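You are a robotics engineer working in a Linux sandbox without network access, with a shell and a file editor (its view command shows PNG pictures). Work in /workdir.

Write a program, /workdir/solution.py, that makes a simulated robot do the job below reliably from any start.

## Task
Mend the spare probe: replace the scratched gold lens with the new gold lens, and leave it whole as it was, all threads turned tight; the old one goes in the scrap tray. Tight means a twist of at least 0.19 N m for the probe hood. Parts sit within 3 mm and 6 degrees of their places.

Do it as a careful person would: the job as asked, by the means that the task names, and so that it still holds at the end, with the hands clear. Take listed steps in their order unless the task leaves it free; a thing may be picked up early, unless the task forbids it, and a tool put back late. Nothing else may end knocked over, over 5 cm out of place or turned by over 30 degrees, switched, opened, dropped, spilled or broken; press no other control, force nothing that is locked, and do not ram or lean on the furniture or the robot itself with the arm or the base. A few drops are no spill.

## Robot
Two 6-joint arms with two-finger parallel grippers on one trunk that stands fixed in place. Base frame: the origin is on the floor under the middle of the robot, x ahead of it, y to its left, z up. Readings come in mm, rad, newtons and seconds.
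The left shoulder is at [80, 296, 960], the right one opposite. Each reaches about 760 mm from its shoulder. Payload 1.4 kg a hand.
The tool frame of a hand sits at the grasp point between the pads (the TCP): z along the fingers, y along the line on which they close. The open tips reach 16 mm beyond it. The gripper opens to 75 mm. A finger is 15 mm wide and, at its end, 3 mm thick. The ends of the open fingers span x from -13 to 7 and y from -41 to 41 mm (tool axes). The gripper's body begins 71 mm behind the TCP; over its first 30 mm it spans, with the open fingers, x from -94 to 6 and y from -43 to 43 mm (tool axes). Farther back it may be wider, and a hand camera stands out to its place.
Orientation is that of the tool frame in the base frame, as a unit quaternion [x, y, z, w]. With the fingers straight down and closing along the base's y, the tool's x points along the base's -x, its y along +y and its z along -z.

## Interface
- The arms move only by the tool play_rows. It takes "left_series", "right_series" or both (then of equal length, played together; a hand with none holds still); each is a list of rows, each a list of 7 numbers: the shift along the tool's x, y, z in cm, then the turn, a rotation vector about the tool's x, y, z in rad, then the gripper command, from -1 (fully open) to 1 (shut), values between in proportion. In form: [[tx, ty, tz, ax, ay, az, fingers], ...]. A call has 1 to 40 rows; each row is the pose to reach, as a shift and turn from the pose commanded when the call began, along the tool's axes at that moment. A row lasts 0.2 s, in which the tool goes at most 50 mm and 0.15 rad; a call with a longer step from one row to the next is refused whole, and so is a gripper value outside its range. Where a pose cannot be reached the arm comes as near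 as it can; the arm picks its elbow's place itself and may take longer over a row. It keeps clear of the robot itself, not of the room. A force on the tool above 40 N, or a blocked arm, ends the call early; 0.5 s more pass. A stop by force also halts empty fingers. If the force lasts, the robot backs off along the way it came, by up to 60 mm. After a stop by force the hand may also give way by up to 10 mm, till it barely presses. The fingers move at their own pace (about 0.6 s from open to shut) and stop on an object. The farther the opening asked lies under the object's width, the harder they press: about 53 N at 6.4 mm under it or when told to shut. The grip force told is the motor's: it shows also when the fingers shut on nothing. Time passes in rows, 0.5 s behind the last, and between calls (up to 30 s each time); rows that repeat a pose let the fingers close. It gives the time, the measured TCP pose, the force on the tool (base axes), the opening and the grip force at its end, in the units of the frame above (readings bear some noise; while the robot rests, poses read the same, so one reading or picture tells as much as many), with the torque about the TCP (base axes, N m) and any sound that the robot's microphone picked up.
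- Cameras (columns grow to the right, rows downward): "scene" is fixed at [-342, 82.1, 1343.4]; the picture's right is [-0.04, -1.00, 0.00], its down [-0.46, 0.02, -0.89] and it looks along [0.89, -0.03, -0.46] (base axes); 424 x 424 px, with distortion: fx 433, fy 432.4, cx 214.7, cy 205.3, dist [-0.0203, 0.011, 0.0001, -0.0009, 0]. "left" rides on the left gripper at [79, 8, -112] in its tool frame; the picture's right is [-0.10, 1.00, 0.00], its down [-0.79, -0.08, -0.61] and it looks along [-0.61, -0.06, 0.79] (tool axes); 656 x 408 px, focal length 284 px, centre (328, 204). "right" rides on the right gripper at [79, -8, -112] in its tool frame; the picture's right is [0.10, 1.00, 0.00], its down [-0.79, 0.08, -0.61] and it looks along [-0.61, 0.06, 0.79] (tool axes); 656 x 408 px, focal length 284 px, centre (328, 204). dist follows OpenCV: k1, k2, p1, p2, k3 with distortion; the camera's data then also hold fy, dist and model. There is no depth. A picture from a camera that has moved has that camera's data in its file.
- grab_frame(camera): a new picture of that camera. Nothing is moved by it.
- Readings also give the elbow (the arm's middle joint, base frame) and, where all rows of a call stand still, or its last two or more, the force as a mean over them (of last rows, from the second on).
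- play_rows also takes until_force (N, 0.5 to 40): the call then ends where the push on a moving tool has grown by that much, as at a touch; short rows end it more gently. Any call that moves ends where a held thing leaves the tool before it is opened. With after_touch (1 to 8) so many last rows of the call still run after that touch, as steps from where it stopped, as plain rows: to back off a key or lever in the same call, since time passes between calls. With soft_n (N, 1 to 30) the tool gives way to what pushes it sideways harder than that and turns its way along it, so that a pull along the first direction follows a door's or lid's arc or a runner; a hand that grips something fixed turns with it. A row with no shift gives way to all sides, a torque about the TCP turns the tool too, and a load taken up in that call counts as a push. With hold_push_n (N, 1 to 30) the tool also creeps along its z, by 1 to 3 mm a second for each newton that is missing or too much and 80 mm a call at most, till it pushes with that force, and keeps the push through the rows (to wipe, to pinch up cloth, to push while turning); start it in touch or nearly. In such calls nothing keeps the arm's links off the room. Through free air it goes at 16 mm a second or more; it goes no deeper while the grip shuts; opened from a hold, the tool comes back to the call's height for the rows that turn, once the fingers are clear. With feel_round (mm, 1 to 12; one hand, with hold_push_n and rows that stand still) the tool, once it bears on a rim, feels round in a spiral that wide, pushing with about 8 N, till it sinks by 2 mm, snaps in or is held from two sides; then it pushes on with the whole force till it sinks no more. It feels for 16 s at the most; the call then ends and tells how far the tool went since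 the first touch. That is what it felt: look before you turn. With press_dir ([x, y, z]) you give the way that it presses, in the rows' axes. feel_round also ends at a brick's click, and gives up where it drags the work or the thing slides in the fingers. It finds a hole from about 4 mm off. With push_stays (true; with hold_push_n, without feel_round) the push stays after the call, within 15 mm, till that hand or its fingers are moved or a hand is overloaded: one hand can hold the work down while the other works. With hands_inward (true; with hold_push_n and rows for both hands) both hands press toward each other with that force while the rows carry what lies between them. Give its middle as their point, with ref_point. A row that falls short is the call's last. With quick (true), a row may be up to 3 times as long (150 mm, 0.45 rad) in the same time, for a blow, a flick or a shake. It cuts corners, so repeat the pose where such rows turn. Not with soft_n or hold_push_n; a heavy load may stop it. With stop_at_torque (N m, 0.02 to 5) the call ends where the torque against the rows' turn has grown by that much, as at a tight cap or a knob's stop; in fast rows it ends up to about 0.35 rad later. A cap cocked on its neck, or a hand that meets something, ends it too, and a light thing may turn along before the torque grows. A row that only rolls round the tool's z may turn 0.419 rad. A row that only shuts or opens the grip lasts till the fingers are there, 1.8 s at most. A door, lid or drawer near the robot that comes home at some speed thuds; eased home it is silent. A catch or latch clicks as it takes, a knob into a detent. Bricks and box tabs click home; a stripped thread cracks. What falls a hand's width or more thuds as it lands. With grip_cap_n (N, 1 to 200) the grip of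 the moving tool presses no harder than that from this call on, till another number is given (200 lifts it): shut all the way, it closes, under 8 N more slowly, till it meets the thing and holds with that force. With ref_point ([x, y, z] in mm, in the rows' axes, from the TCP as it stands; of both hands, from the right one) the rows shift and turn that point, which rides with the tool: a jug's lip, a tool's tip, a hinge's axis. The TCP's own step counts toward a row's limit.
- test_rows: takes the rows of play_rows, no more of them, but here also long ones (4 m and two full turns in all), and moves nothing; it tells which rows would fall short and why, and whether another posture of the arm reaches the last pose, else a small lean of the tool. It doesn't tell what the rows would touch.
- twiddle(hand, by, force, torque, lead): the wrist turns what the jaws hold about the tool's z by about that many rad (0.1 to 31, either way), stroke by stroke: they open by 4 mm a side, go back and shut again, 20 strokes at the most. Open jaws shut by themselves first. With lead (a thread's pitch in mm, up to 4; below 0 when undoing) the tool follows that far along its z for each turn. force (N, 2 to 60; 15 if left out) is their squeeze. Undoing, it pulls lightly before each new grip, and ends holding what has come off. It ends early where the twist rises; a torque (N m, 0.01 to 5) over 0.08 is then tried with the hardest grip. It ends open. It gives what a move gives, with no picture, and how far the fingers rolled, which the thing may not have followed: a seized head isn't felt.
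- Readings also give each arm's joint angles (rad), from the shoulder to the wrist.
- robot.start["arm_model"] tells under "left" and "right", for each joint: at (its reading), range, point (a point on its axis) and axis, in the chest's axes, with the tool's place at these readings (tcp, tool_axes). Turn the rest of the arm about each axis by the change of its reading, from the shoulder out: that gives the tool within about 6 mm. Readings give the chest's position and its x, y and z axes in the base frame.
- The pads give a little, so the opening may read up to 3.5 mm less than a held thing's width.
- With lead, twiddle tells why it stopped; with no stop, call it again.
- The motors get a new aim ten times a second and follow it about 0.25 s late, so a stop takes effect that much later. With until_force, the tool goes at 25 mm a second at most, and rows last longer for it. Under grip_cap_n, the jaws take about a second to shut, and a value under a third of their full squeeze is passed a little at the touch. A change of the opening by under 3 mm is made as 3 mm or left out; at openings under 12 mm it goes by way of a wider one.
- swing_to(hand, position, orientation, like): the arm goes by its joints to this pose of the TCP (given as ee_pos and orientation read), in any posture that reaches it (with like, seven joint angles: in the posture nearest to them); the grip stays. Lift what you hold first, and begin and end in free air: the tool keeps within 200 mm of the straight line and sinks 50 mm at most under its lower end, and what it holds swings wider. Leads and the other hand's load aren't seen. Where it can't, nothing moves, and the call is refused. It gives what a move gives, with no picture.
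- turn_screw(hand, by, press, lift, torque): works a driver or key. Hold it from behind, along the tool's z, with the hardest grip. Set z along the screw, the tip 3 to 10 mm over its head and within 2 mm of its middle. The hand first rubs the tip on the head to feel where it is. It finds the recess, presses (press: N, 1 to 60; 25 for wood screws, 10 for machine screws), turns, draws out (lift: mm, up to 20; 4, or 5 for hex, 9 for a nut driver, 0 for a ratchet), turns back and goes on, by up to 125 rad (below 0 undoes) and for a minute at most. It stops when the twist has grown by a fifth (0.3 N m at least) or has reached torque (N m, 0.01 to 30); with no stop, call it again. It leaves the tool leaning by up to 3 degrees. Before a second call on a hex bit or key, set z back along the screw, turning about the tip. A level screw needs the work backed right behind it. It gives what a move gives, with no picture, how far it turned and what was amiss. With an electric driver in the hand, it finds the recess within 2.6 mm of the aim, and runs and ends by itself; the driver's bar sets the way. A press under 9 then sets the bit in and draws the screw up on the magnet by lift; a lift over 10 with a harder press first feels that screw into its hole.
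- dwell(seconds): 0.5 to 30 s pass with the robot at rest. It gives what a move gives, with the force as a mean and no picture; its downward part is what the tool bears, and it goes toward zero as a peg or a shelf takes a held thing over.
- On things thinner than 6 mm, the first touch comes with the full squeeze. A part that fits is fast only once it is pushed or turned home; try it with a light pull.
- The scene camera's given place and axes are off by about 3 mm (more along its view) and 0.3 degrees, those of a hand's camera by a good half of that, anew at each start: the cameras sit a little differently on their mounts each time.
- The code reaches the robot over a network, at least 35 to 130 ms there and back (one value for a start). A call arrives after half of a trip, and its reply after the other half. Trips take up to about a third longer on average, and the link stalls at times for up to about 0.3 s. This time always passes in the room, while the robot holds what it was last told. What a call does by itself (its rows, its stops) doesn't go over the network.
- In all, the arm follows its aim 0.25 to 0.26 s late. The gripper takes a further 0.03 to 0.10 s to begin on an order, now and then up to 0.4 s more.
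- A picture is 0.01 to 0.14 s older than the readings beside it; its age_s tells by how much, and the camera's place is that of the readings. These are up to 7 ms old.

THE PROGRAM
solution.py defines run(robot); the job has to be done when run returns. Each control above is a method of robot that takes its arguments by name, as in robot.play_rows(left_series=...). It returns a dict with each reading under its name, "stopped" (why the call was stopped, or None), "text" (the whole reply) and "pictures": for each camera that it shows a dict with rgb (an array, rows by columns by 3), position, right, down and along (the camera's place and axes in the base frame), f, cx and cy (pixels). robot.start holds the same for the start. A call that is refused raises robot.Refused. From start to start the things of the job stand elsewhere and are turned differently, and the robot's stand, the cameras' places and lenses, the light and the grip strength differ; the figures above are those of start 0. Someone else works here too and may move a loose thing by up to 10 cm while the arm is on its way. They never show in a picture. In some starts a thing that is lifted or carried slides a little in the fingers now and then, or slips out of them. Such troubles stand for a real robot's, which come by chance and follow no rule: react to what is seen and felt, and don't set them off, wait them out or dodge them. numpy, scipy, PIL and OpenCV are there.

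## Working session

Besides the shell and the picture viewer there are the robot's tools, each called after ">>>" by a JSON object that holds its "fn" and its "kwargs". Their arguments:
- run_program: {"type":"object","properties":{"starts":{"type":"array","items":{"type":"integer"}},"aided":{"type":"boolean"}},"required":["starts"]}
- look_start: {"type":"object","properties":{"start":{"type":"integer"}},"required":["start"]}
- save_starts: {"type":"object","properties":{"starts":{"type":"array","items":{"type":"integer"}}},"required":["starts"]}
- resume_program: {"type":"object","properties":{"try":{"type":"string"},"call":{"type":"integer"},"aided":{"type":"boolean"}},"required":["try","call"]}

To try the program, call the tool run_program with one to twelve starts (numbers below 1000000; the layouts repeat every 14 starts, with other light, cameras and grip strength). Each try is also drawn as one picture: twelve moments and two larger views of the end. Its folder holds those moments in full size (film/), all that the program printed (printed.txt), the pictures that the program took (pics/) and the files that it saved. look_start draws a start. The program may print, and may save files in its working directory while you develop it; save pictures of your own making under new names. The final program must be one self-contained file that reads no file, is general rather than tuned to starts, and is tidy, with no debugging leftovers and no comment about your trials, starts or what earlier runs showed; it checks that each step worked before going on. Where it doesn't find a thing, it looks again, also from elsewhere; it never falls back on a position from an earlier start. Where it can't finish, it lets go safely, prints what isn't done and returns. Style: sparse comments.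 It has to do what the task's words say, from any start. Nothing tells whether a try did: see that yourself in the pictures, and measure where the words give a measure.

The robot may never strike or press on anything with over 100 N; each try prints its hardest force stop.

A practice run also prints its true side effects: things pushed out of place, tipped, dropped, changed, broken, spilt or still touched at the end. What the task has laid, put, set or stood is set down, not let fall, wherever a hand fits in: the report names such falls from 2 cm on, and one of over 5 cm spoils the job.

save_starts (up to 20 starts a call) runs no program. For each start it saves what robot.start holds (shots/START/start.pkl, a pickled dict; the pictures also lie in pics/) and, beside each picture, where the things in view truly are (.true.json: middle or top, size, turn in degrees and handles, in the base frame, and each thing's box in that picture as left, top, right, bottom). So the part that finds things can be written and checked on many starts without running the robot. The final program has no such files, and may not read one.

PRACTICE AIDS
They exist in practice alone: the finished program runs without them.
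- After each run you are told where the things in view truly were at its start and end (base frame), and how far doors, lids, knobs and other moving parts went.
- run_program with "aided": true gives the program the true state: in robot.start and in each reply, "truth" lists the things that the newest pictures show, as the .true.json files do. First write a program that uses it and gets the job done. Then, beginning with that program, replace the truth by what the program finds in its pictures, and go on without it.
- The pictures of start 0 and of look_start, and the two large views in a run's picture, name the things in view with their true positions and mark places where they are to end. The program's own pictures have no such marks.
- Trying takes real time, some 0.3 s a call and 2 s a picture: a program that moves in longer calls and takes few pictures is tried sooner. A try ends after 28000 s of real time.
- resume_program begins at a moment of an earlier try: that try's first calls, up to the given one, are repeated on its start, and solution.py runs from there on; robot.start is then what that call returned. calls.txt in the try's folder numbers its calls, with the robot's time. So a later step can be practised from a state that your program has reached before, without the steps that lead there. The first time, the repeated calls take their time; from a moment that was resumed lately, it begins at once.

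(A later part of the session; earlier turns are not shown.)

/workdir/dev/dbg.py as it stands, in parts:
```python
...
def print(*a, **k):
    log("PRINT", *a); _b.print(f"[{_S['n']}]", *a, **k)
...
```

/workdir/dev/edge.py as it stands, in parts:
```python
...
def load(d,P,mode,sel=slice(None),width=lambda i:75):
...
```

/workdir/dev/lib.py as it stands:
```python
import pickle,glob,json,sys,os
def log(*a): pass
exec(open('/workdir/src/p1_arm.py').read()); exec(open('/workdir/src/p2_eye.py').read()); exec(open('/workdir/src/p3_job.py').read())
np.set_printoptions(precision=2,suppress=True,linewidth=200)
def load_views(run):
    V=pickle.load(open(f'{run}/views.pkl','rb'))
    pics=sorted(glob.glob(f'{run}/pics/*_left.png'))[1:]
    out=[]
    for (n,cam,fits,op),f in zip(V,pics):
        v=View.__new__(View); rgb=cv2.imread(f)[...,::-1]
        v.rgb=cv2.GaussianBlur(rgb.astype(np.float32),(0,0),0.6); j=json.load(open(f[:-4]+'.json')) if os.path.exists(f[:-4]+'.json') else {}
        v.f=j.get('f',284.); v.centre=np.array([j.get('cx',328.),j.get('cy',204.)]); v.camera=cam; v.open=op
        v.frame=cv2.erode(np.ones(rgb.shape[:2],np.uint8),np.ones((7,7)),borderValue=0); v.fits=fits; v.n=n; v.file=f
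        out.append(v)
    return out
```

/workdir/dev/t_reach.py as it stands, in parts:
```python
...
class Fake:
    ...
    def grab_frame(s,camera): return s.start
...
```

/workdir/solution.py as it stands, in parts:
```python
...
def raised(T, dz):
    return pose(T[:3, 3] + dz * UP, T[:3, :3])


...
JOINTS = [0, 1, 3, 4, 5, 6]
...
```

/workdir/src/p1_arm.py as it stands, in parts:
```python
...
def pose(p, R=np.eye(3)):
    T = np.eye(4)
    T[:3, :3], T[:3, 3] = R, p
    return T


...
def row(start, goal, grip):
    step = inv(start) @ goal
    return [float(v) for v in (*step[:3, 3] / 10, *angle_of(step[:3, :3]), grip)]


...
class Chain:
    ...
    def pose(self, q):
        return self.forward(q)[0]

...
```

View /workdir/view/m.png

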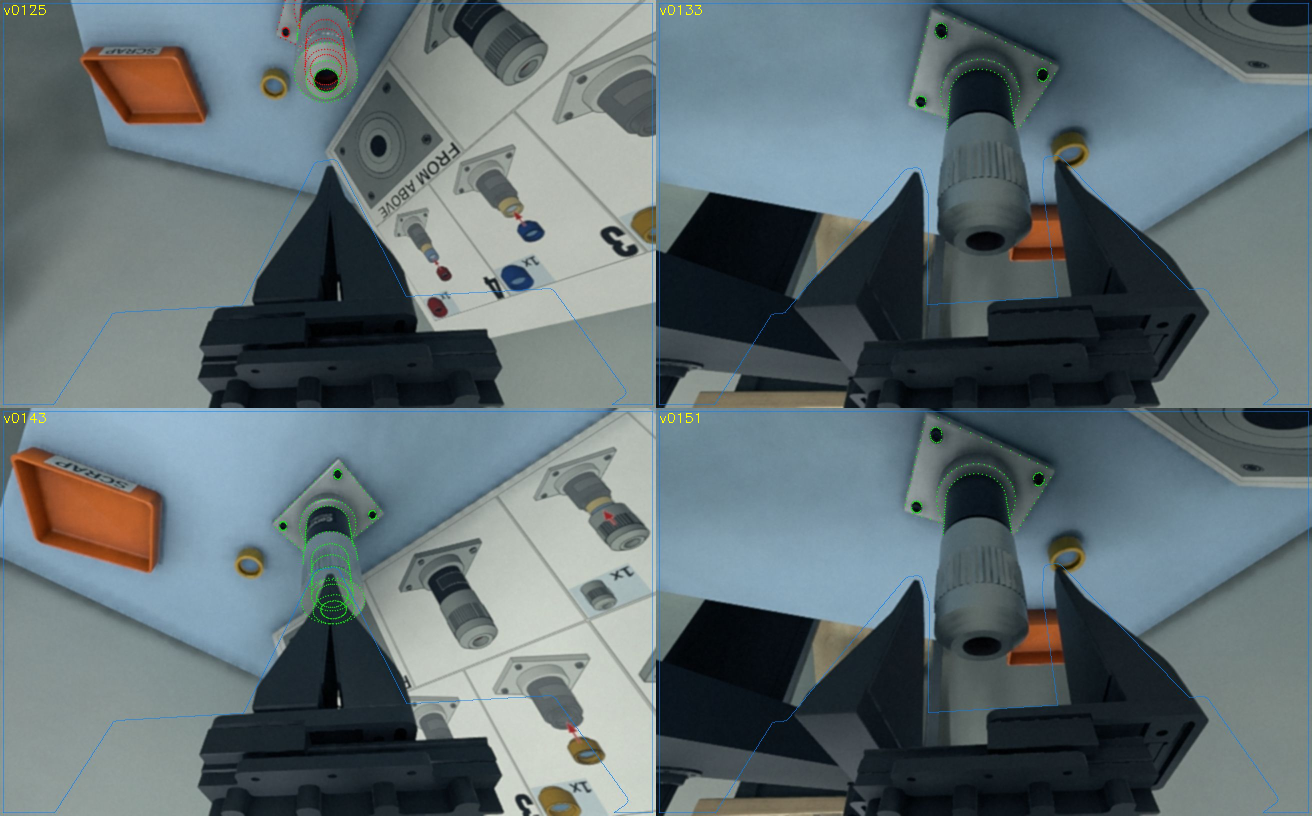

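```bash
cd /workdir; python3 - <<'E'
exec(open('/workdir/dev/lib.py').read())
np.set_printoptions(precision=1,suppress=True,linewidth=220)
s=pickle.load(open(sorted(glob.glob('shots/*/start.pkl'))[0],'rb')); c=Chain(s)
P=pickle.load(open('runs/023_start6/plays.pkl','rb'))
for p in P:
    if p['n'] in (82,140,132):
        print(p['n'],p['who'],len(p['aims']),'a0',c.pose(p['a0'])[:3,3],'q0',c.pose(p['q0'])[:3,3]); print(p['lead']*1000)
        for a in p['aims'][::5]: print('   ',c.pose(a)[:3,3],(a*1000).round())
E
sed -n 120,141p runs/023_start6/calls.txt | tr '\n' ';'; ls runs/023_start6/film
```

```text
82 ['follow', 'revolve', 'unscrew', 'g'] 34 a0 [509.8 171.1 848.3] q0 [508.5 171.4 849.4]
[[ -8.  -24.7 -18.  -23.4 -20.7 -13. ]
 [  8.   30.   17.1  15.7  15.1  11.9]]
    [510.7 170.9 854.3] [  248.   869.  1063.  1204.  1228. -1469.]
    [508.1 167.1 857.3] [ 263.  787. 1201. 1000. 1287. -956.]
    [507.  163.7 857.4] [ 269.  741. 1287.  858. 1378. -457.]
    [507.7 160.1 857.5] [ 278.  722. 1324.  795. 1507.   28.]
    [505.3 158.6 841.4] [ 287.  785. 1273.  861. 1642.  511.]
    [508.5 157.2 841.2] [ 294.  820. 1205.  974. 1752. 1004.]
    [511.8 157.7 841. ] [ 298.  880. 1094. 1151. 1809. 1511.]
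132 ['follow', 'revolve', 'grip_hood', 'unscrew'] 18 a0 [502.7 162.6 836. ] q0 [504.7 161.9 852. ]
[[ -8.  -43.2 -19.4 -18.6 -12.6  -9.3]
 [  8.   29.3  14.7  11.4   9.2  11.6]]
    [508.2 162.5 863.2] [ 267.  718. 1307.  819. 1513.  107.]
    [505.2 166.8 842.2] [ 257.  789. 1263.  871. 1378. -380.]
    [506.  169.9 842.2] [ 250.  830. 1186.  999. 1277. -876.]
    [508.  172.4 842. ] [  247.   894.  1069.  1184.  1232. -1385.]
140 ['follow', 'revolve', 'unscrew', 'g'] 34 a0 [509.4 170.1 854.1] q0 [508.1 170.  849.8]
[[ -8.7 -39.2 -19.4 -18.6 -18.4 -12. ]
 [  8.   25.4  14.7  10.8   8.7  11.6]]
    [511.1 169.9 859.7] [  252.   855.  1068.  1202.  1233. -1465.]
    [508.8 166.  864.1] [ 262.  772. 1200. 1003. 1280. -956.]
    [507.7 162.6 864.2] [ 268.  726. 1286.  861. 1372. -457.]
    [508.3 159.  864.3] [ 277.  707. 1323.  798. 1500.   28.]
    [507.  157.2 843.7] [ 286.  780. 1273.  855. 1636.  511.]
    [510.2 155.8 843.4] [ 294.  815. 1205.  968. 1745. 1004.]
    [513.5 156.2 843.2] [ 297.  876. 1094. 1145. 1803. 1511.]
120 278.4 s play_rows;121 280.1 s play_rows;122 282.1 s dwell;123 283.1 s play_rows;124 285.7 s play_rows;125 285.8 s grab_frame;126 287.1 s play_rows;127 289.1 s play_rows;128 290.7 s play_rows;129 292.2 s play_rows;130 294.8 s play_rows;131 294.9 s grab_frame;132 299.1 s play_rows;133 299.2 s grab_frame;134 300.8 s play_rows;135 302.4 s play_rows;136 304.0 s play_rows;137 305.0 s play_rows;138 306.8 s play_rows;139 312.9 s play_rows;140 315.0 s dwell;141 316.0 s play_rows;00_0s.png
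01_30s.png
02_54s.png
03_96s.png
04_129s.png
05_160s.png
06_200s.png
07_237s.png
08_295s.png
09_369s.png
10_435s.png
11_521s.png
```

```bash
cd /workdir; python3 - <<'E'
import pickle,numpy as np
P=pickle.load(open('runs/023_start6/plays.pkl','rb'))
p=[p for p in P if p['n']==140][0]
s=open('src/p1_arm.py').read()
s+=f'''
import pickle
np.set_printoptions(precision=1,suppress=True,linewidth=200)
A=np.array({np.vstack([p['a0'],p['aims']]).tolist()})
def run(robot):
    c=Chain(pickle.load(open("/workdir/shots/0/start.pkl","rb"))) if "arm_model" not in robot.start else Chain(robot.start)
    k=0
    for n in (6,4,4,2,2,2,2,2):
        r=robot.play_rows(left_series=[row(c.pose(A[k]),c.pose(a),1.0) for a in A[k+1:k+1+n]]); k+=n
        print(k,c.pose(A[k])[:3,3],r["left_ee_pos"],r["left_gripper_width"],r["left_ft_force"],r["stopped"],r["text"][-200:] if r["stopped"] else "")
        if r["stopped"]: break
    robot.grab_frame(camera="left")
'''
open('solution.py','w').write(s)
E
```

```text
(no output)
```

>>> {"fn": "resume_program", "kwargs": {"try": "023_start6", "call": 138, "aided": true}}

```text
start 6: the program ran to its end; ended at 316 s after 6 calls; force stops 0; side effects: none; picture: runs/024_start6/film.png
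truly, at the start (base frame, mm): gold lens middle [563.0, 77.0, 750.0], turned -58.0 degrees; probe hood middle [513.0, 159.0, 837.0], turned -45.0 degrees; scrap tray top [514.0, -56.0, 743.0], turned -112.0 degrees; scrap tray middle [514.0, -56.0, 752.0], turned -112.0 degrees; optical flat case middle [272.0, 385.0, 749.0], turned -47.0 degrees; leaflet middle [620.0, 306.0, 873.0], turned -47.0 degrees
truly, at the end (base frame, mm): gold lens middle [563.0, 77.0, 750.0], turned -58.0 degrees; probe hood middle [513.0, 159.0, 841.0], turned 106.0 degrees; scrap tray top [514.0, -56.0, 743.0], turned -112.0 degrees; leaflet middle [620.0, 306.0, 873.0], turned -47.0 degrees; scrap tray middle [514.0, -56.0, 752.0], turned -112.0 degrees
6 [509.1 165.9 864.3] [504.3, 173.9, 850.7] 42.8 [6.2, -0.2, 1.4] None 
10 [508.  163.3 864.3] [497.7, 176.7, 850.8] 42.6 [0.0, 3.0, 0.3] None 
14 [508.1 160.5 864.4] [491.1, 172.1, 850.8] 41.6 [2.3, 1.4, 0.4] None 
16 [508.6 159.1 864.4] [484.4, 168.7, 851.3] 40.1 [-0.8, 0.7, 2.8] None 
18 [505.7 158.9 843.9] [463.4, 168.7, 853.3] 0.0 [-0.1, 0.1, -0.2] stopped in row 2 (left hand): the held thing left the tool; the commanded pose is now the measured one chest position: [0.1, 0.1, 960.0]
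chest axes: [[1.0, 0.0, 0.0], [0.0, 1.0, 0.0], [0.0, 0.0, 1.0]]
stopped in row 2 (left hand): the held thing left the tool; the commanded pose is now the measured one
```

```bash
cd /workdir; python3 - <<'E'
s=open('solution.py').read()
a=s.index("    for n in (6,4,4")
s=s[:a]+'''    print(robot.start["left_ee_pos"],robot.start["left_joint angles"],A[0]*1000)
    robot.play_rows(left_series=[[0,0,0,0,0,0,-0.8]])
    for n in (6,4,4,4,4):
        r=robot.play_rows(left_series=[row(c.pose(A[k]),c.pose(a),-0.8) for a in A[k+1:k+1+n]]); k+=n
        print(k,c.pose(A[k])[:3,3],r["left_ee_pos"],r["left_ft_force"],1000*(A[k]-np.array(r["left_joint angles"])[JOINTS]),r["stopped"])
        if r["stopped"]: break
'''
open('solution.py','w').write(s)
E
```

```text
(no output)
```

>>> {"fn": "resume_program", "kwargs": {"try": "023_start6", "call": 138, "aided": true}}

```text
start 6: the program ran to its end; ended at 315 s after 6 calls; force stops 0; side effects: none; picture: runs/025_start6/film.png
truly, at the start (base frame, mm): gold lens middle [563.0, 77.0, 750.0], turned -58.0 degrees; probe hood middle [513.0, 159.0, 837.0], turned -45.0 degrees; scrap tray top [514.0, -56.0, 743.0], turned -112.0 degrees; scrap tray middle [514.0, -56.0, 752.0], turned -112.0 degrees; optical flat case middle [272.0, 385.0, 749.0], turned -47.0 degrees; leaflet middle [620.0, 306.0, 873.0], turned -47.0 degrees
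truly, at the end (base frame, mm): gold lens middle [563.0, 77.0, 750.0], turned -58.0 degrees; probe hood middle [513.0, 159.0, 841.0], turned 120.0 degrees; scrap tray top [514.0, -56.0, 743.0], turned -112.0 degrees; leaflet middle [620.0, 306.0, 873.0], turned -47.0 degrees; scrap tray middle [514.0, -56.0, 752.0], turned -112.0 degrees
[508.3, 169.9, 850.0] [0.258, 0.883, 0.0, 1.058, 1.215, 1.246, -1.473] [  256.    873.7  1055.3  1215.9  1243.4 -1473.2]
6 [509.1 165.9 864.3] [504.6, 165.1, 850.3] [5.2, -1.0, -0.2] [  2.1 -41.1  20.3 -26.5  22.2  25.1] None
10 [508.  163.3 864.3] [503.1, 165.3, 850.2] [5.3, 0.1, 0.1] [  6.8 -39.9  15.7 -27.   21.6  34.6] None
14 [508.1 160.5 864.4] [503.1, 163.0, 849.9] [5.0, 0.0, 0.5] [  8.4 -38.7  14.3 -25.2  25.4  34.5] None
18 [505.7 158.9 843.9] [507.1, 159.7, 851.2] [-3.6, 1.5, -0.3] [ 6.8 21.6 -8.5  7.7 19.5 25.9] None
22 [507.8 156.9 843.7] [509.2, 157.7, 851.4] [-4.8, 2.3, 0.1] [  9.   30.8 -26.9  26.2  23.5  36.1] None
```

```bash
cd /workdir; python3 - <<'E'
s=open('solution.py').read()
a=s.index('    print(robot.start["left_ee_pos"]')
s=s[:a]+'''    def hood():
        T=robot.grab_frame(camera="left").get("truth"); T=T.get("things",[]) if isinstance(T,dict) else T
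        return [(t["centre"],t.get("yaw"),t.get("tilt")) for t in T if t["name"]=="probe hood"]
    for n in (2,2,2,2,2):
        r=robot.play_rows(left_series=[row(c.pose(A[k]),c.pose(a),1.0) for a in A[k+1:k+1+n]]); k+=n
        print(k,r["left_ee_pos"],r["left_gripper_width"],r["left_grasp_force"],r["left_ft_force"],r["left_ft_torque"],r["left_joint angles"][-1],hood())
    T=c.pose(A[k])
    for z in (10,15):
        r=robot.play_rows(left_series=[row(T,raised(T,z*i/4),1.0) for i in range(1,5)]); T=raised(T,z)
        print(z,r["left_ee_pos"],r["left_gripper_width"],r["left_ft_force"],hood())
'''
open('solution.py','w').write(s)
E
```

```text
(no output)
```

>>> {"fn": "resume_program", "kwargs": {"try": "023_start6", "call": 138, "aided": true}}

```text
start 6: the program ran to its end; ended at 316 s after 14 calls; force stops 0; side effects: pr hood is still touched; picture: runs/026_start6/film.png
truly, at the start (base frame, mm): gold lens middle [563.0, 77.0, 750.0], turned -58.0 degrees; probe hood middle [513.0, 159.0, 837.0], turned -45.0 degrees; scrap tray top [514.0, -56.0, 743.0], turned -112.0 degrees; scrap tray middle [514.0, -56.0, 752.0], turned -112.0 degrees; optical flat case middle [272.0, 385.0, 749.0], turned -47.0 degrees; leaflet middle [620.0, 306.0, 873.0], turned -47.0 degrees
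truly, at the end (base frame, mm): gold lens middle [563.0, 77.0, 750.0], turned -58.0 degrees; probe hood middle [515.0, 158.0, 852.0], turned 126.0 degrees; scrap tray top [514.0, -56.0, 743.0], turned -112.0 degrees; leaflet middle [620.0, 306.0, 873.0], turned -47.0 degrees; scrap tray middle [514.0, -56.0, 752.0], turned -112.0 degrees
2 [508.7, 171.0, 850.6] 42.2 30.6 [5.6, -2.4, 1.0] [0.05, 0.1, -0.39] -1.414 [([513.0, 159.0, 841.0], 123.0, 0)]
4 [507.2, 170.4, 850.8] 43.3 35.4 [6.4, 0.8, 1.2] [0.08, 0.31, -0.81] -1.265 [([513.0, 159.0, 841.0], 123.0, 0)]
6 [505.0, 173.3, 850.7] 43.3 32.2 [6.7, 1.8, 1.7] [0.01, 0.29, -0.4] -1.03 [([513.0, 159.0, 841.0], 123.0, 0)]
8 [502.1, 174.3, 850.6] 42.0 30.4 [4.5, 1.5, 0.5] [-0.03, 0.15, -0.63] -0.829 [([513.0, 159.0, 841.0], 123.0, 0)]
10 [500.0, 171.9, 850.7] 43.0 30.9 [5.1, 1.9, 0.9] [-0.03, 0.08, -0.49] -0.621 [([513.0, 159.0, 841.0], 123.0, 0)]
10 [499.7, 171.9, 851.1] 43.0 [1.7, 1.5, -3.1] [([513.0, 159.0, 841.0], 124.0, 0)]
15 [501.8, 170.4, 861.6] 43.0 [-0.5, -0.1, -3.1] [([515.0, 158.0, 852.0], 126.0, 0)]
```

```bash
cd /workdir; ls; ls dev; wc -l src/*; cat dev/build.sh; cat dev/sub.py
```

```text
dev
mont.py
pics
runs
shots
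solution.py
src
src_ctx2
src_ctx3
src_ctx4
start0
view
an1.py
an2.py
an3.py
an4.py
ba.py
base.py
build.sh
collect.py
dbg.py
drop.py
e1.py
edge.py
ev.sh
geo.pkl
geo.py
holds.sh
kin.py
lg.sh
lib.py
mont.py
quick.py
sub.py
t_col.py
t_edges.py
t_find.py
t_id.py
t_id2.py
t_id3.py
t_lean.py
t_reach.py
t_table.py
t_tips.py
t_tips2.py
t_top.py
ws.py
  256 src/p1_arm.py
  384 src/p2_eye.py
  832 src/p3_job.py
 1472 total
#!/bin/bash
cd /workdir
{ cat src/p1_arm.py; echo; cat src/p2_eye.py; echo; cat src/p3_job.py; for f in "$@"; do cat dev/$f.py; done; } > solution.py
python3 -c "import ast;ast.parse(open('solution.py').read())"
def sub(f,a,b):
    s=open(f).read(); assert s.count(a)==1,(f,a,s.count(a)); open(f,'w').write(s.replace(a,b))
J='/workdir/src/p3_job.py'; Y='/workdir/src/p2_eye.py'; A='/workdir/src/p1_arm.py'
```

```bash
cd /workdir; cat src/p1_arm.py
```

```text
"""Replaces the scratched gold lens of the spare probe, with the left arm and its hand camera.

Lengths are in mm, poses are 4x4 matrices in the base frame. A part's own frame sits at the
middle of its top, with z along its axis.
"""
import collections
import itertools

import cv2
import numpy as np
from numpy.linalg import inv, norm
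from scipy.spatial.transform import Rotation

TABLE = 740.0
UP = np.array([0.0, 0.0, 1.0])


class Trouble(Exception):
    """A step did not work."""


def turn(w):
    return cv2.Rodrigues(np.asarray(w, float))[0]


def angle_of(R):
    return Rotation.from_matrix(R).as_rotvec()


def pose(p, R=np.eye(3)):
    T = np.eye(4)
    T[:3, :3], T[:3, 3] = R, p
    return T


def apply(T, X):
    return np.asarray(X, float) @ T[:3, :3].T + T[:3, 3]


def nudged(T, d):
    return pose(T[:3, 3] + d[:3], turn(d[3:]) @ T[:3, :3])


def raised(T, dz):
    return pose(T[:3, 3] + dz * UP, T[:3, :3])


def gap(A, B):
    """The shift and turn that take pose B to pose A."""
    return np.r_[A[:3, 3] - B[:3, 3], angle_of(A[:3, :3] @ B[:3, :3].T)]


def facing(heading, pitch):
    """The tool's axes for level jaws, with the fingers leaning from plumb toward the heading."""
    return turn(UP * heading) @ turn([0, -pitch, 0]) @ np.diag([-1.0, 1.0, -1.0])


def read_pose(reply, hand):
    return pose(reply[hand + "_ee_pos"], Rotation.from_quat(reply[hand + "_orientation"]).as_matrix())


def row(start, goal, grip):
    step = inv(start) @ goal
    return [float(v) for v in (*step[:3, 3] / 10, *angle_of(step[:3, :3]), grip)]


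# ---------------------------------------------------------------- the arm

JOINTS = [0, 1, 3, 4, 5, 6]
FRICTION = np.array([8, 30, 18, 21, 19, 15]) / 1000  # how far a joint's aim leads it, rad
LEVER = np.array([480, 450, 400, 240, 170, 40.0])
EFFORT = np.array([110, 70, 110, 25, 25, 5.0])
CARE = np.array([1, 1, 0.5, 45, 45, 25])


class Chain:
    def __init__(self, start):
        model, chest = start["arm_model"]["left"], np.array(start["chest position"])
        self.at = np.array(model["at"])[JOINTS]
        self.low, self.high = np.array(model["range"])[JOINTS].T
        self.point = np.array(model["point"])[JOINTS] + chest
        self.axis = np.array(model["axis"])[JOINTS]
        self.axis /= norm(self.axis, axis=1)[:, None]
        self.tool = pose(model["tcp"] + chest, Rotation.from_matrix(np.transpose(model["tool_axes"])).as_matrix())

    def forward(self, q):
        """The tool's pose and its Jacobian."""
        T, axes, points = np.eye(4), [], []
        for axis, point, angle in zip(self.axis, self.point, q - self.at):
            axes.append(T[:3, :3] @ axis)
            points.append(apply(T, point))
            R = turn(axis * angle)
            T = T @ pose(point - R @ point, R)
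        T = T @ self.tool
        return T, np.vstack([np.cross(axes, T[:3, 3] - points).T, np.transpose(axes)])

    def pose(self, q):
        return self.forward(q)[0]

    def solve(self, goal, q):
        """The joint angles for a pose, near q, or None."""
        for _ in range(40):
            T, J = self.forward(q)
            step = np.linalg.lstsq(J, gap(goal, T), rcond=None)[0]
            if np.abs(step).max() < 1e-5:
                return q
            q = q + step * min(1, 0.3 / np.abs(step).max())
            q[2] = max(q[2], 0.3)
        return None

    def bearing(self, p):
        return np.arctan2(p[1] - self.point[0, 1], p[0] - self.point[0, 0])

    def distance(self, p):
        return norm(p[:2] - self.point[0, :2])

    def room(self, q):
        """How far a posture is from the joints' ends and from a straight or folded elbow, rad."""
        return -1.0 if q is None else min((q - self.low).min(), (self.high - q).min(), (q[2] - 0.5) / 2, 2.62 - q[2])


class Arm:
    """Moves the left arm joint by joint, leading each joint by what its friction takes."""

    def __init__(self, robot):
        self.robot = robot
        self.chain = Chain(robot.start)
        self.error = np.zeros(6)
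        self.lead = np.array([-FRICTION, FRICTION])
        self.grip, self.load = -1.0, 0
        self.take(robot.start)
        self.aim = self.q.copy()

    def take(self, reply):
        self.reading = read_pose(reply, "left")
        self.width = reply["left_gripper_width"]
        self.twist = -np.dot(reply["left_ft_torque"], self.reading[:3, 2])
        q = np.array(reply["left_joint angles"])[JOINTS]
        T, J = self.chain.forward(q)
        self.q = q + J[:3].T @ np.linalg.solve(J[:3] @ J[:3].T + 3e4 * np.eye(3), gap(self.reading, T)[:3])

    @property
    def tool(self):
        return self.chain.pose(self.q + self.error)

    def solve(self, goal, near=None):
        if near is None:
            bearing = self.chain.bearing(goal[:3, 3])
            roll = np.arctan2(goal[1, 1], goal[0, 1]) - np.pi / 2 - bearing
            near = np.array([-bearing, 0.7, 1.3, 0.9, 1.57, (roll + np.pi) % (2 * np.pi) - np.pi])
        q = self.chain.solve(goal, near + self.error)
        return None if q is None else q - self.error

    def room(self, goal):
        return self.chain.room(self.solve(goal))

    def play(self, aims, **options):
        """Plays joint aims as rows."""
        path = [self.aim]
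        for aim in aims:
            aim = np.clip(aim, self.chain.low + 0.01, self.chain.high - 0.01)
            step = gap(self.chain.pose(aim), self.chain.pose(path[-1]))
            n = 1 + int(max(norm(step[:3]) / 42, norm(step[3:]) / 0.135))
            path += list(np.linspace(path[-1], aim, n + 1)[1:])
        for i in range(1, len(path), 40):
            start, part = self.chain.pose(self.aim), path[i:i + 40]
            try:
                reply = self.robot.play_rows(left_series=[row(start, self.chain.pose(q), self.grip) for q in part], **options)
            except self.robot.Refused as refusal:
                raise Trouble(f"a move was refused: {refusal}") from None
            self.take(reply)
            self.aim = self.q if reply["stopped"] or "out of reach" in reply["text"] else part[-1]
            if reply["stopped"] or self.width < self.load - 4:
                self.take(self.robot.dwell(seconds=1.5))
                if self.width < self.load - 4:
                    self.load = 0
                    raise Trouble("it slipped out of the fingers")
                raise Trouble(reply["stopped"])

    def leads(self, way):
        return self.lead.mean(0) + way * (self.lead[1] - self.lead[0]) / 2

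    def follow(self, goals):
        qs = [self.q]
        for goal in goals:
            qs.append(self.solve(goal, qs[-1]))
            if qs[-1] is None:
                raise Trouble("a place is out of the arm's reach")
        ways = np.clip(np.diff(qs, axis=0) * LEVER * len(goals) / 1.5, -1, 1)
        aims = [self.q + 0.7 * self.leads(ways[0])] + [q + self.leads(way) for q, way in zip(qs[1:], ways)]
        self.play(aims + aims[-1:])

    def move(self, goal, step=20.0):
        start = self.tool
        d = gap(goal, start)
        n = 2 + int(max(norm(d[:3]) / step, norm(d[3:]) / 0.1))
        self.follow([nudged(start, d * k / n) for k in range(1, n + 1)])

    def creep(self, goal):
        """Takes one small step toward a pose with as few joints as will do, and learns their friction."""
        T, J = self.chain.forward(self.q + self.error)
        miss, J = gap(goal, T) * CARE, J * CARE[:, None]
        best = None
        for moving in itertools.product((0, 1), repeat=6):
            A = J * moving
            d = np.linalg.solve(A.T @ A + np.diag(EFFORT * 0.05) ** 2, A.T @ miss)
            cost = norm(miss - A @ d) ** 2 + np.dot(moving, (EFFORT * 0.005) ** 2)
            if best is None or cost < best[0]:
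                best = cost, d
        d, start, before = best[1], self.aim, self.q
        way = np.sign(d)
        aim = self.q + self.leads(way) + 0.8 * d
        self.play([start + (aim - start) * k for k in (0.5, 0.8, 1, 1, 1)])
        for j in np.flatnonzero(way):
            seen = way[j] * (self.aim - self.q)[j] + 0.001 * (way[j] * (self.q - before)[j] < 0.001)
            self.lead[int(way[j] > 0), j] = way[j] * np.clip(seen, 0.3 * FRICTION[j] - 0.004, 1.5 * FRICTION[j] + 0.02)

    def settle(self, goal, within=0.7, tries=8):
        for _ in range(tries):
            miss = gap(goal, self.tool) * CARE
            if norm(miss[:3]) < within and norm(miss[3:]) < 0.6 + within / 3:
                return
            self.creep(goal)

    def glide(self, goal, step, push=4.5):
        """Creeps straight up or down to a pose; False where something holds the tool back."""
        way, short, lead = np.sign(goal[2, 3] - self.tool[2, 3]), 0.0, self.lead.copy()
        while (left := way * (goal[2, 3] - self.tool[2, 3])) > 0.7:
            ask, z = min(step, max(left, 1.2)), self.tool[2, 3]
            self.creep(raised(goal, way * (ask - left)))
            short = max(0.0, short + 0.65 * ask - way * (self.tool[2, 3] - z))
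            if short == 0:
                lead = self.lead.copy()
            if short > push:
                self.lead = lead
                return False
        return True

    def back_off(self, distance):
        """Lifts the hand; at the end of the arm's reach it draws back along the fingers."""
        self.move(max(raised(self.tool, distance), self.tool @ pose(-distance * UP), key=lambda T: min(0, self.room(T))), 8)

    def relax(self):
        self.play([self.q + self.leads(0)] * 2)

    def jaws(self, width, force=200):
        self.grip, self.load = 1 - width / 37.5, 0
        self.play([self.aim], grip_cap_n=force)

    def clamp(self, width, force):
        """Shuts the jaws; tells whether they hold a thing of about that width."""
        self.relax()
        self.jaws(0, force)
        self.load = self.width if abs(self.width + 1.2 - width) < 3.5 else 0
        return self.load > 0
```

```bash
cd /workdir; cat src/p2_eye.py
```

```text
# ---------------------------------------------------------------- shapes

def circle(z, r, n, at=(0, 0)):
    a = (np.arange(n) + 0.5) * 2 * np.pi / n
    return np.c_[at[0] + r * np.cos(a), at[1] + r * np.sin(a), np.full(n, z)], np.c_[-np.sin(a), np.cos(a), 0 * a]


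def line(p, q, n):
    p, q = np.array(p, float), np.array(q, float)
    return np.linspace(p, q, n + 2)[1:-1], np.tile((q - p) / norm(q - p), (n, 1))


class Shape:
    """A turned part: solids (z0, z1, r0, r1), rims (z, r) and straight flanks (z0, z1, r)."""

    def __init__(self, solids, rims=(), flanks=()):
        self.solids, self.rims, self.flanks = list(solids), list(rims), list(flanks)

    def put(self, other, z, seen=True):
        self.solids += [(a + z, b + z, r, s) for a, b, r, s in other.solids]
        if seen:
            self.rims += [(a + z, r) for a, r in other.rims]
            self.flanks += [(a + z, b + z, r) for a, b, r in other.flanks]
        return self

    def curves(self, eye):
        found = [circle(z, r, 48) for z, r in self.rims]
        for z0, z1, r in self.flanks:
            for side in (-1, 1):
                a = np.arctan2(eye[1], eye[0]) + side * np.arccos(min(0.99, r / norm(eye[:2])))
                x, y = r * np.cos(a), r * np.sin(a)
                found.append(line([x, y, z0], [x, y, z1], int((z1 - z0) / 3)))
        return found

    def edges(self, eye):
        """Points on the edges that are seen from the eye, and the edges' directions."""
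        X, D = (np.vstack(part) for part in zip(*self.curves(eye)))
        rays = X[:, None] + ((eye - X) / norm(eye - X, axis=1, keepdims=True))[:, None] * np.geomspace(1, 160, 70)[:, None]
        r = norm(rays[..., :2], axis=2) - np.where(norm(X[:, :2], axis=1, keepdims=True) > 28, 1.2, -0.15)
        seen = np.ones(len(X), bool)
        for z0, z1, r0, r1 in self.solids:
            seen &= ~(r < np.interp(rays[..., 2], [z0 + 0.1, z1 - 0.1], [r0, r1], left=-9, right=-9)).any(1)
        return X[seen], D[seen]

    def hull(self):
        return np.vstack([circle(z, r, 24)[0] for z0, z1, r0, r1 in self.solids for z, r in ((z0, r0), (z1, r1))])


PLATE, PLATE_TOP = np.array([44.3, 34.4]), 6.7
SCREWS = np.array([[1, 1], [-1, 1], [-1, -1], [1, -1]]) * [36.15, 26.1]
SEAT, RING_STEP, SPIGOT = 74.7, 15.0, 6.0
HOOD_TOP, HOOD_HEIGHT, THREAD = 129.4, 64.8, 4.0

RING = Shape([(-15, 0, 15, 15), (-21, -15, 11, 11)], [(-0.2, 15), (-0.2, 11.3), (-15, 15)], [(-15, 0, 15)])
HOOD = Shape([(-64.8, -7.15, 22.2, 22.2), (-7.15, 0, 22.2, 14.1)],
             [(0, 8.68), (0, 14.1), (-7.15, 22.2), (-64.8, 22.2)], [(-64.8, -48, 22.2)])
TOPPLED_RING = Shape([], [(-15, 11), (-21, 11), (-21, 8.5)], [(-21, -15, 11)]).put(RING, 0)
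TOPPLED_HOOD = Shape([], [(-64.8, 18), (-42.4, 22.2), (-19.3, 22.2)], [(-48, -7.15, 22.2)]).put(HOOD, 0)


class Probe(Shape):
    """The probe's fixed body, in a frame on the table under its axis."""

    def __init__(self, rings=0):
        super().__init__([(PLATE_TOP, 21.15, 26.85, 26.85), (21.15, 67, 20.75, 20.75), (67, SEAT, 20.75, 16.5)],
                         [(21.15, 26.85), (21.15, 20.75)], [(21.15, 64, 20.75)])
        if rings:
            top = SEAT + rings * RING_STEP
            self.solids += [(SEAT, top, 15, 15)]
            self.rims += [(SEAT + k * RING_STEP, 15) for k in range(rings)] + [(top - 0.2, 15), (top - 0.2, 11.3)]
            self.flanks += [(SEAT, top, 15)]

    def curves(self, eye):
        found = super().curves(eye)
        corners = np.c_[np.sign(SCREWS) * PLATE, np.full(4, PLATE_TOP)]
        for k, screw in enumerate(SCREWS):
            found.append(line(corners[k], corners[k - 1], 12))
            X, D = circle(PLATE_TOP, 3.3, 20, screw)
            X[(X[:, :2] - screw) @ (eye[:2] - screw) < 0, 2] += 4.6
            found.append((X, D))
        return found


# ---------------------------------------------------------------- pictures

FINGER = [(5, -1, 17), (-11, -1, 17), (5, 4.5, 17), (-11, 4.5, 17), (7, -1, -71), (-70, -1, -71),
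          (7, 24, -71), (-70, 24, -71), (7, 14, -30)]
HAND = [(x, y, z) for x in (7, -94) for y in (-62, 62) for z in (-66, -90)]
# lowest and highest hue, least saturation
COLOURS = {"gold": (33, 80, 0.25), "orange": (8, 32, 0.5), "red": (315, 370, 0.3), "blue": (208, 240, 0.52)}


class View:
    """A picture of the hand camera, and where that camera was."""

    def __init__(self, picture, arm):
        self.rgb = cv2.GaussianBlur(picture["rgb"].astype(np.float32), (0, 0), 0.6)
        self.f, self.centre = picture["f"], np.array([picture["cx"], picture["cy"]])
        axes = Rotation.from_matrix(np.c_[picture["right"], picture["down"], picture["along"]]).as_matrix()
        self.camera = pose(picture["position"], axes)
        self.q, self.mount = arm.q, inv(arm.reading) @ self.camera
        self.frame = cv2.erode(np.ones(self.rgb.shape[:2], np.uint8), np.ones((7, 7)), borderValue=0)
        self.open = self.frame.copy()
        for side in (-1, 1):
            self.cover(apply(arm.reading, np.add(FINGER, [0, arm.width / 2, 0]) * [1, side, 1]))
        self.cover(apply(arm.reading, HAND))

    def project(self, X):
        Y = apply(inv(self.camera), X)
        return self.centre + self.f * Y[..., :2] / np.maximum(Y[..., 2:], 5)

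    def on_level(self, u, z):
        ray = np.c_[(np.reshape(u, (-1, 2)) - self.centre) / self.f, np.ones(np.size(u) // 2)] @ self.camera[:3, :3].T
        return self.camera[:3, 3] + ray * (z - self.camera[2, 3]) / np.minimum(ray[:, 2:], -0.02)

    def cover(self, X):
        hull = cv2.convexHull(np.round(self.project(X)).astype(np.int32))
        cv2.fillConvexPoly(self.open, hull, 0)
        cv2.polylines(self.open, [hull], True, 0, 5)

    def pick(self, image, u):
        """An image's values at some points; 0 outside it."""
        x, y = np.moveaxis(np.round(u).astype(int), -1, 0)
        inside = (x >= 0) & (x < image.shape[1]) & (y >= 0) & (y < image.shape[0])
        return image[y * inside, x * inside] * inside

    def outline(self, shape, T):
        X, D = shape.edges(apply(inv(T), self.camera[:3, 3]))
        u = self.project(apply(T, X))
        along = self.project(apply(T, X + 0.1 * D)) - u
        along /= norm(along, axis=1)[:, None] + 1e-9
        seen = self.pick(self.open, u) > 0
        return X[seen], u[seen], along[seen] @ [[0, 1], [-1, 0]]

    def nearest_edges(self, u, normal, reach):
        d = np.arange(-reach - 1, reach + 1.01, 0.5)
        profile = 0
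        for k in (-1, 0, 1):
            m = (u[:, None] + d[:, None] * normal[:, None] + k * normal[:, None, ::-1] * [1, -1]).astype(np.float32)
            profile = profile + cv2.remap(self.rgb, m[..., 0], m[..., 1], cv2.INTER_CUBIC) / 3
        slope = norm(profile[:, 2:] - profile[:, :-2], axis=2)
        left, middle, right = slope[:, :-2], slope[:, 1:-1], slope[:, 2:]
        merit = ((middle >= right) & (middle > left)) * np.minimum(middle, 30) * np.exp(-1.4 * (d[2:-2] / reach) ** 2)
        best = np.arange(len(u)), merit.argmax(1)
        a, b, c = left[best], middle[best], right[best]
        offset = d[2:-2][best[1]] + 0.25 * np.clip((a - c) / np.minimum(a - 2 * b + c, -1e-6), -1, 1)
        return u + offset[:, None] * normal, np.clip((b - 2.5) / 8, 0, 1) * (merit[best] > 0)

    def best_shift(self, shape, T, reach):
        """The shift across the view, within about that reach, at which a shape's edges match best."""
        _, u, normal = self.outline(shape, T)
        scale = apply(inv(self.camera), apply(T, shape.hull().mean(0)))[2] / self.f
        reach = int(np.clip(reach / scale, 6, 40))
        pad = ((reach, reach), (reach, reach), (0, 0))
        smooth = cv2.GaussianBlur(self.rgb, (0, 0), 0.8)
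        gx, gy = (np.pad(cv2.Sobel(smooth, -1, *d) / 8 * self.open[..., None], pad) for d in ((1, 0), (0, 1)))
        match = np.zeros((2 * reach + 1, 2 * reach + 1))
        for (x, y), (nx, ny) in zip(np.round(u).astype(int), normal):
            box = np.s_[y:y + 2 * reach + 1, x:x + 2 * reach + 1]
            across, along = norm(gx[box] * nx + gy[box] * ny, axis=2), norm(gx[box] * ny - gy[box] * nx, axis=2)
            match += (across - along) / (across + along + 4)
        y, x = np.unravel_index(match.argmax(), match.shape)
        return self.camera[:3, :2] @ [x - reach, y - reach] * scale

    def refine(self, shape, T, spread, d):
        prior, score = inv(spread), 0.0
        information = prior
        for reach in (6, 4, 3, 2, 2):
            X, u, normal = self.outline(shape, nudged(T, d))
            if len(X) < 30:
                return 0.0, d, spread
            edge, strength = self.nearest_edges(u, normal, reach)

            def misses(d):
                return ((self.project(apply(nudged(T, d), X)) - edge) * normal).sum(1)

            r = misses(d)
            J = np.transpose([(misses(d + e) - r) / e.sum() for e in np.diag([1e-2] * 3 + [1e-4] * 3)])
            for k in range(5):
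                weight = strength / (1 + (r / (reach / 5 * (1 + 2 * (k == 0)))) ** 2) / 0.7 ** 2
                information = prior + J.T * weight @ J
                d = d - np.linalg.solve(information, prior @ d + J.T @ (weight * r))
                r = misses(d)
            score = np.mean((np.abs(r) < 0.7) & (strength > 0.1))
        return score, d, inv(information)

    def fit(self, shape, T, spread, reach):
        """Fits a shape's edges near pose T. Gives the share that match, the correction and its spread."""
        best = self.refine(shape, T, spread, np.zeros(6))
        if best[0] < 0.75:
            shift = self.best_shift(shape, T, reach)
            for depth in (0, -4, 4):
                start = np.r_[shift + depth * (T[:3, 3] - self.camera[:3, 3]) / norm(T[:3, 3] - self.camera[:3, 3]), 0, 0, 0]
                best = max(best, self.refine(shape, T, spread, start), key=lambda fit: fit[0])
        return best

    def dark_spots(self):
        """The middles of round dark spots, and their radii in pixels."""
        grey = self.rgb[..., 1]
        around = cv2.morphologyEx(grey, cv2.MORPH_CLOSE, np.ones((45, 45)))
        dark = ((grey < 0.5 * around) & (self.open > 0)).astype(np.uint8)
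        spots = []
        for contour in cv2.findContours(dark, cv2.RETR_LIST, cv2.CHAIN_APPROX_NONE)[0]:
            if len(contour) >= 6:
                (x, y), (a, b), _ = cv2.fitEllipse(contour)
                if 2 < max(a, b) < 70 and min(a, b) > 0.35 * max(a, b) and cv2.contourArea(contour) > 0.6 * a * b:
                    spots.append((x, y, (max(a, b) + 1) / 2))
        return np.reshape(spots, (-1, 3))

    def spots_of(self, spots, z, radius):
        """Where the dark spots of about that radius lie on a level."""
        X = self.on_level(spots[:, :2], z)
        size = spots[:, 2] * apply(inv(self.camera), X)[:, 2] / self.f / radius
        return X[(size > 0.7) & (size < 1.45)]

    def tint(self, u):
        """Where the picture is even, and how much less blue it is than most of the even ones among these points."""
        light = np.log(cv2.GaussianBlur(self.rgb, (0, 0), 1.5) + 4)
        slope = np.hypot(cv2.Sobel(light, -1, 1, 0), cv2.Sobel(light, -1, 0, 1)).max(2) / 8
        blue = cv2.GaussianBlur(light[..., 2] - light[..., 0], (0, 0), 1.5)
        even = ((slope < 0.028) & (self.open > 0)).astype(np.uint8)
        u = u[self.pick(even, u) > 0]
        return even, (np.percentile(self.pick(blue, u), 65) if len(u) >= 10 else np.inf) - blue

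    def bare_top(self, u):
        """The even, bluish region on which most of these points lie."""
        even, tint = self.tint(u)
        even &= np.abs(tint) < 0.09
        labels = cv2.connectedComponents(cv2.morphologyEx(even, cv2.MORPH_OPEN, np.ones((3, 3))), connectivity=4)[1]
        votes = np.bincount(self.pick(labels, u))
        return np.isin(labels, 1 + np.flatnonzero(votes[1:] >= 6)).astype(np.uint8)

    def silver(self, u):
        """What is grey beside the bluish table on which these points lie."""
        tint = self.tint(u)[1]
        return cv2.morphologyEx(self.open & (tint > 0.11) & (tint < 0.42), cv2.MORPH_OPEN, np.ones((7, 7)))

    def colour(self, name):
        hue, saturation, value = cv2.split(cv2.cvtColor(cv2.GaussianBlur(self.rgb, (0, 0), 0.8) / 255, cv2.COLOR_RGB2HSV))
        low, high, least = COLOURS[name]
        return (((hue - low) % 360 < high - low) & (saturation > least) & (value > 0.08) & (self.open > 0)).astype(np.uint8)

    def share(self, name, X):
        """How much of the outline round some points has a colour."""
        inside = self.painted(self.project(X))
        return cv2.countNonZero(inside & self.colour(name)) / max(1, cv2.countNonZero(inside))

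    def painted(self, u):
        return cv2.fillConvexPoly(np.zeros_like(self.open), cv2.convexHull(np.round(8 * u).astype(np.int32)), 1, shift=3) & self.open

    def blobs(self, mask, z, least, most):
        """Where the patches of a mask with a radius between two bounds lie on a level."""
        found = []
        for patch in patches(mask, 25):
            middle, radius = cv2.minEnclosingCircle(patch)
            X = self.on_level(middle, z)[0]
            if least < radius * apply(inv(self.camera), X)[2] / self.f < most:
                found.append(X)
        return found

    def fit_box(self, patch, corners):
        """Fits the outline of a box on the table to a patch. Gives their overlap and the box's pose."""
        def placed(x):
            return pose([x[0], x[1], TABLE], turn(UP * x[2] / 50))

        def overlap(x):
            box = self.painted(self.project(apply(placed(x), corners)))
            return cv2.countNonZero(box & seen) / max(1, cv2.countNonZero(box | seen))

        seen, best = self.painted(patch), (0.0, None)
        middle = self.on_level(np.argwhere(seen).mean(0)[::-1], TABLE + corners[:, 2].mean())[0, :2]
        for yaw in np.arange(4) * np.pi / 4:
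            x, step = np.r_[middle, 50 * yaw], 12.0
            while step > 0.7:
                trial = max((x + step * e for e in np.vstack([np.zeros(3), np.eye(3), -np.eye(3)])), key=overlap)
                x, step = trial, step / 2 if (trial == x).all() else step
            best = max(best, (overlap(x), placed(x)), key=lambda fit: fit[0])
        return best


def patches(mask, least):
    """The outlines of a mask's patches, largest first."""
    mask = cv2.morphologyEx(mask, cv2.MORPH_CLOSE, np.ones((3, 3)))
    hulls = [cv2.convexHull(c) for c in cv2.findContours(mask, cv2.RETR_EXTERNAL, cv2.CHAIN_APPROX_SIMPLE)[0]]
    return sorted((h[:, 0] for h in hulls if cv2.contourArea(h) > least), key=cv2.contourArea, reverse=True)


def spread_of(shift, degrees, axes=np.eye(3)):
    A = np.kron(np.eye(2), axes)
    return A @ np.diag(np.r_[shift, np.radians(degrees)] ** 2) @ A.T


class Tracker:
    """A Kalman filter for the probe's place, the joints' offsets and play, and the camera's seat."""

    PLACE, OFFSET, PLAY, SEATING = np.s_[:3], np.s_[3:9], np.s_[9:15], np.s_[15:]
    SLACK = np.array([3, 1, 1.5, 2, 3, 3]) / 1000
    FIRST_GUESS = np.r_[0, 0, 0, np.array([0, -10, 15, -10, 0, 0]) / 1000, np.zeros(12)]
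    FIRST_SPREAD = np.diag(np.r_[60, 60, 0.3, np.array([15, 20, 25, 45, 35, 40]) / 1000, SLACK, 2, 2, 2.5, [0.004] * 3] ** 2)

    def __init__(self, arm):
        self.arm, self.q, self.mount = arm, arm.q, None
        self.x, self.spread = self.FIRST_GUESS, self.FIRST_SPREAD
        arm.error = self.x[self.OFFSET]

    def probe(self, x=None):
        x = self.x if x is None else x
        return pose([x[0], x[1], TABLE], turn(UP * x[2]))

    def camera(self, x=None):
        x = self.x if x is None else x
        return self.arm.chain.pose(self.arm.q + x[self.OFFSET] + x[self.PLAY]) @ self.seat(x)

    def seat(self, x=None):
        return nudged(self.mount, (self.x if x is None else x)[self.SEATING])

    def look(self):
        view = View(self.arm.robot.grab_frame(camera="left")["pictures"]["left"], self.arm)
        self.mount = view.mount if self.mount is None else self.mount
        moved, self.q = np.abs(self.arm.q - self.q), self.arm.q
        keep, noise = np.ones(21), np.zeros(21)
        keep[self.PLAY] = np.exp(-moved / 0.008)
        noise[self.PLAY] = self.SLACK ** 2 * (1.05 - keep[self.PLAY] ** 2)
        noise[self.OFFSET] = (np.array([1, 8, 8, 10, 2, 1]) / 1000 * moved[:4].max()) ** 2
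        self.x, self.spread = self.x * keep, self.spread * np.outer(keep, keep) + np.diag(noise)
        self.arm.error = self.x[self.OFFSET] + self.x[self.PLAY]
        view.camera = self.camera()
        return view

    def recall(self, view):
        """An earlier view, with its camera placed by what is known now."""
        view.camera = self.arm.chain.pose(view.q + self.x[self.OFFSET]) @ self.seat()
        return view

    def measure(self, view, shape, reach=10):
        """Fits the probe in a view; gives the share of edges that match, and the filter's new state."""
        x = self.x.copy()
        T = self.probe(x)
        J = np.transpose([gap(view.camera @ inv(self.camera(x + e)) @ self.probe(x + e), T) / 1e-5 for e in np.eye(21) * 1e-5])
        before = J @ self.spread @ J.T
        score, d, after = view.fit(shape, T, before, reach)
        gain = self.spread @ J.T @ inv(before)
        seen = inv(view.camera) @ nudged(T, d)
        for _ in range(3):
            x += gain @ gap(view.camera @ seen, view.camera @ inv(self.camera(x)) @ self.probe(x))
        return score, x, self.spread - gain @ (before - after) @ gain.T

    def accept(self, view, x, spread):
        self.x, self.spread = x, (spread + spread.T) / 2
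        self.arm.error = x[self.OFFSET] + x[self.PLAY]
        view.camera = self.camera()

    def find_probe(self, view):
        """Looks for the hood's hole above two of the plate's screws."""
        spots, tried, best = view.dark_spots(), [], (0.6,)
        screws = view.spots_of(spots, TABLE + 9, 3.7)[:, :2]
        for hole in view.spots_of(spots, TABLE + HOOD_TOP, 8.7)[:, :2]:
            near = screws[norm(screws - hole, axis=1) < 75]
            for (a, b), (m, n) in itertools.product(itertools.combinations(near, 2), itertools.permutations(SCREWS, 2)):
                yaw = np.arctan2(*(b - a)[::-1]) - np.arctan2(*(n - m)[::-1])
                middle = (a + b) / 2 - turn(UP * yaw)[:2, :2] @ (m + n) / 2
                place = np.r_[middle, (yaw + np.pi / 2) % np.pi - np.pi / 2]
                if abs(norm(b - a) / norm(n - m) - 1) > 0.12 or norm(middle - hole) > 22:
                    continue
                if any(norm((place - old) * [1, 1, 50]) < 8 for old in tried):
                    continue
                tried.append(place)
                tilt = np.r_[(hole - middle) / HOOD_TOP @ [[0, 1], [-1, 0]], 0]
                shape = Probe().put(HOOD, HOOD_TOP)
                score, d, _ = view.refine(shape, self.probe(place), spread_of([20] * 3, [5] * 3), np.r_[0, 0, 0, tilt])
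                if score > best[0] and norm(d[3:5]) < 0.15 and norm(d[:3]) < 35:
                    best = score, place, inv(view.camera) @ nudged(self.probe(place), d)
        if len(best) == 1:
            return False
        x, self.spread = np.r_[best[1], self.FIRST_GUESS[3:]], self.FIRST_SPREAD
        for _ in range(4):
            T = inv(self.camera(x)) @ self.probe(x)
            J = np.transpose([gap(inv(self.camera(x + e)) @ self.probe(x + e), T) / 1e-5 for e in np.eye(21) * 1e-5])
            x += self.spread @ J.T @ np.linalg.solve(J @ self.spread @ J.T, gap(best[2], T))
        self.accept(view, x, self.spread)
        self.accept(view, *self.measure(view, Probe().put(HOOD, HOOD_TOP))[1:])
        return True
```

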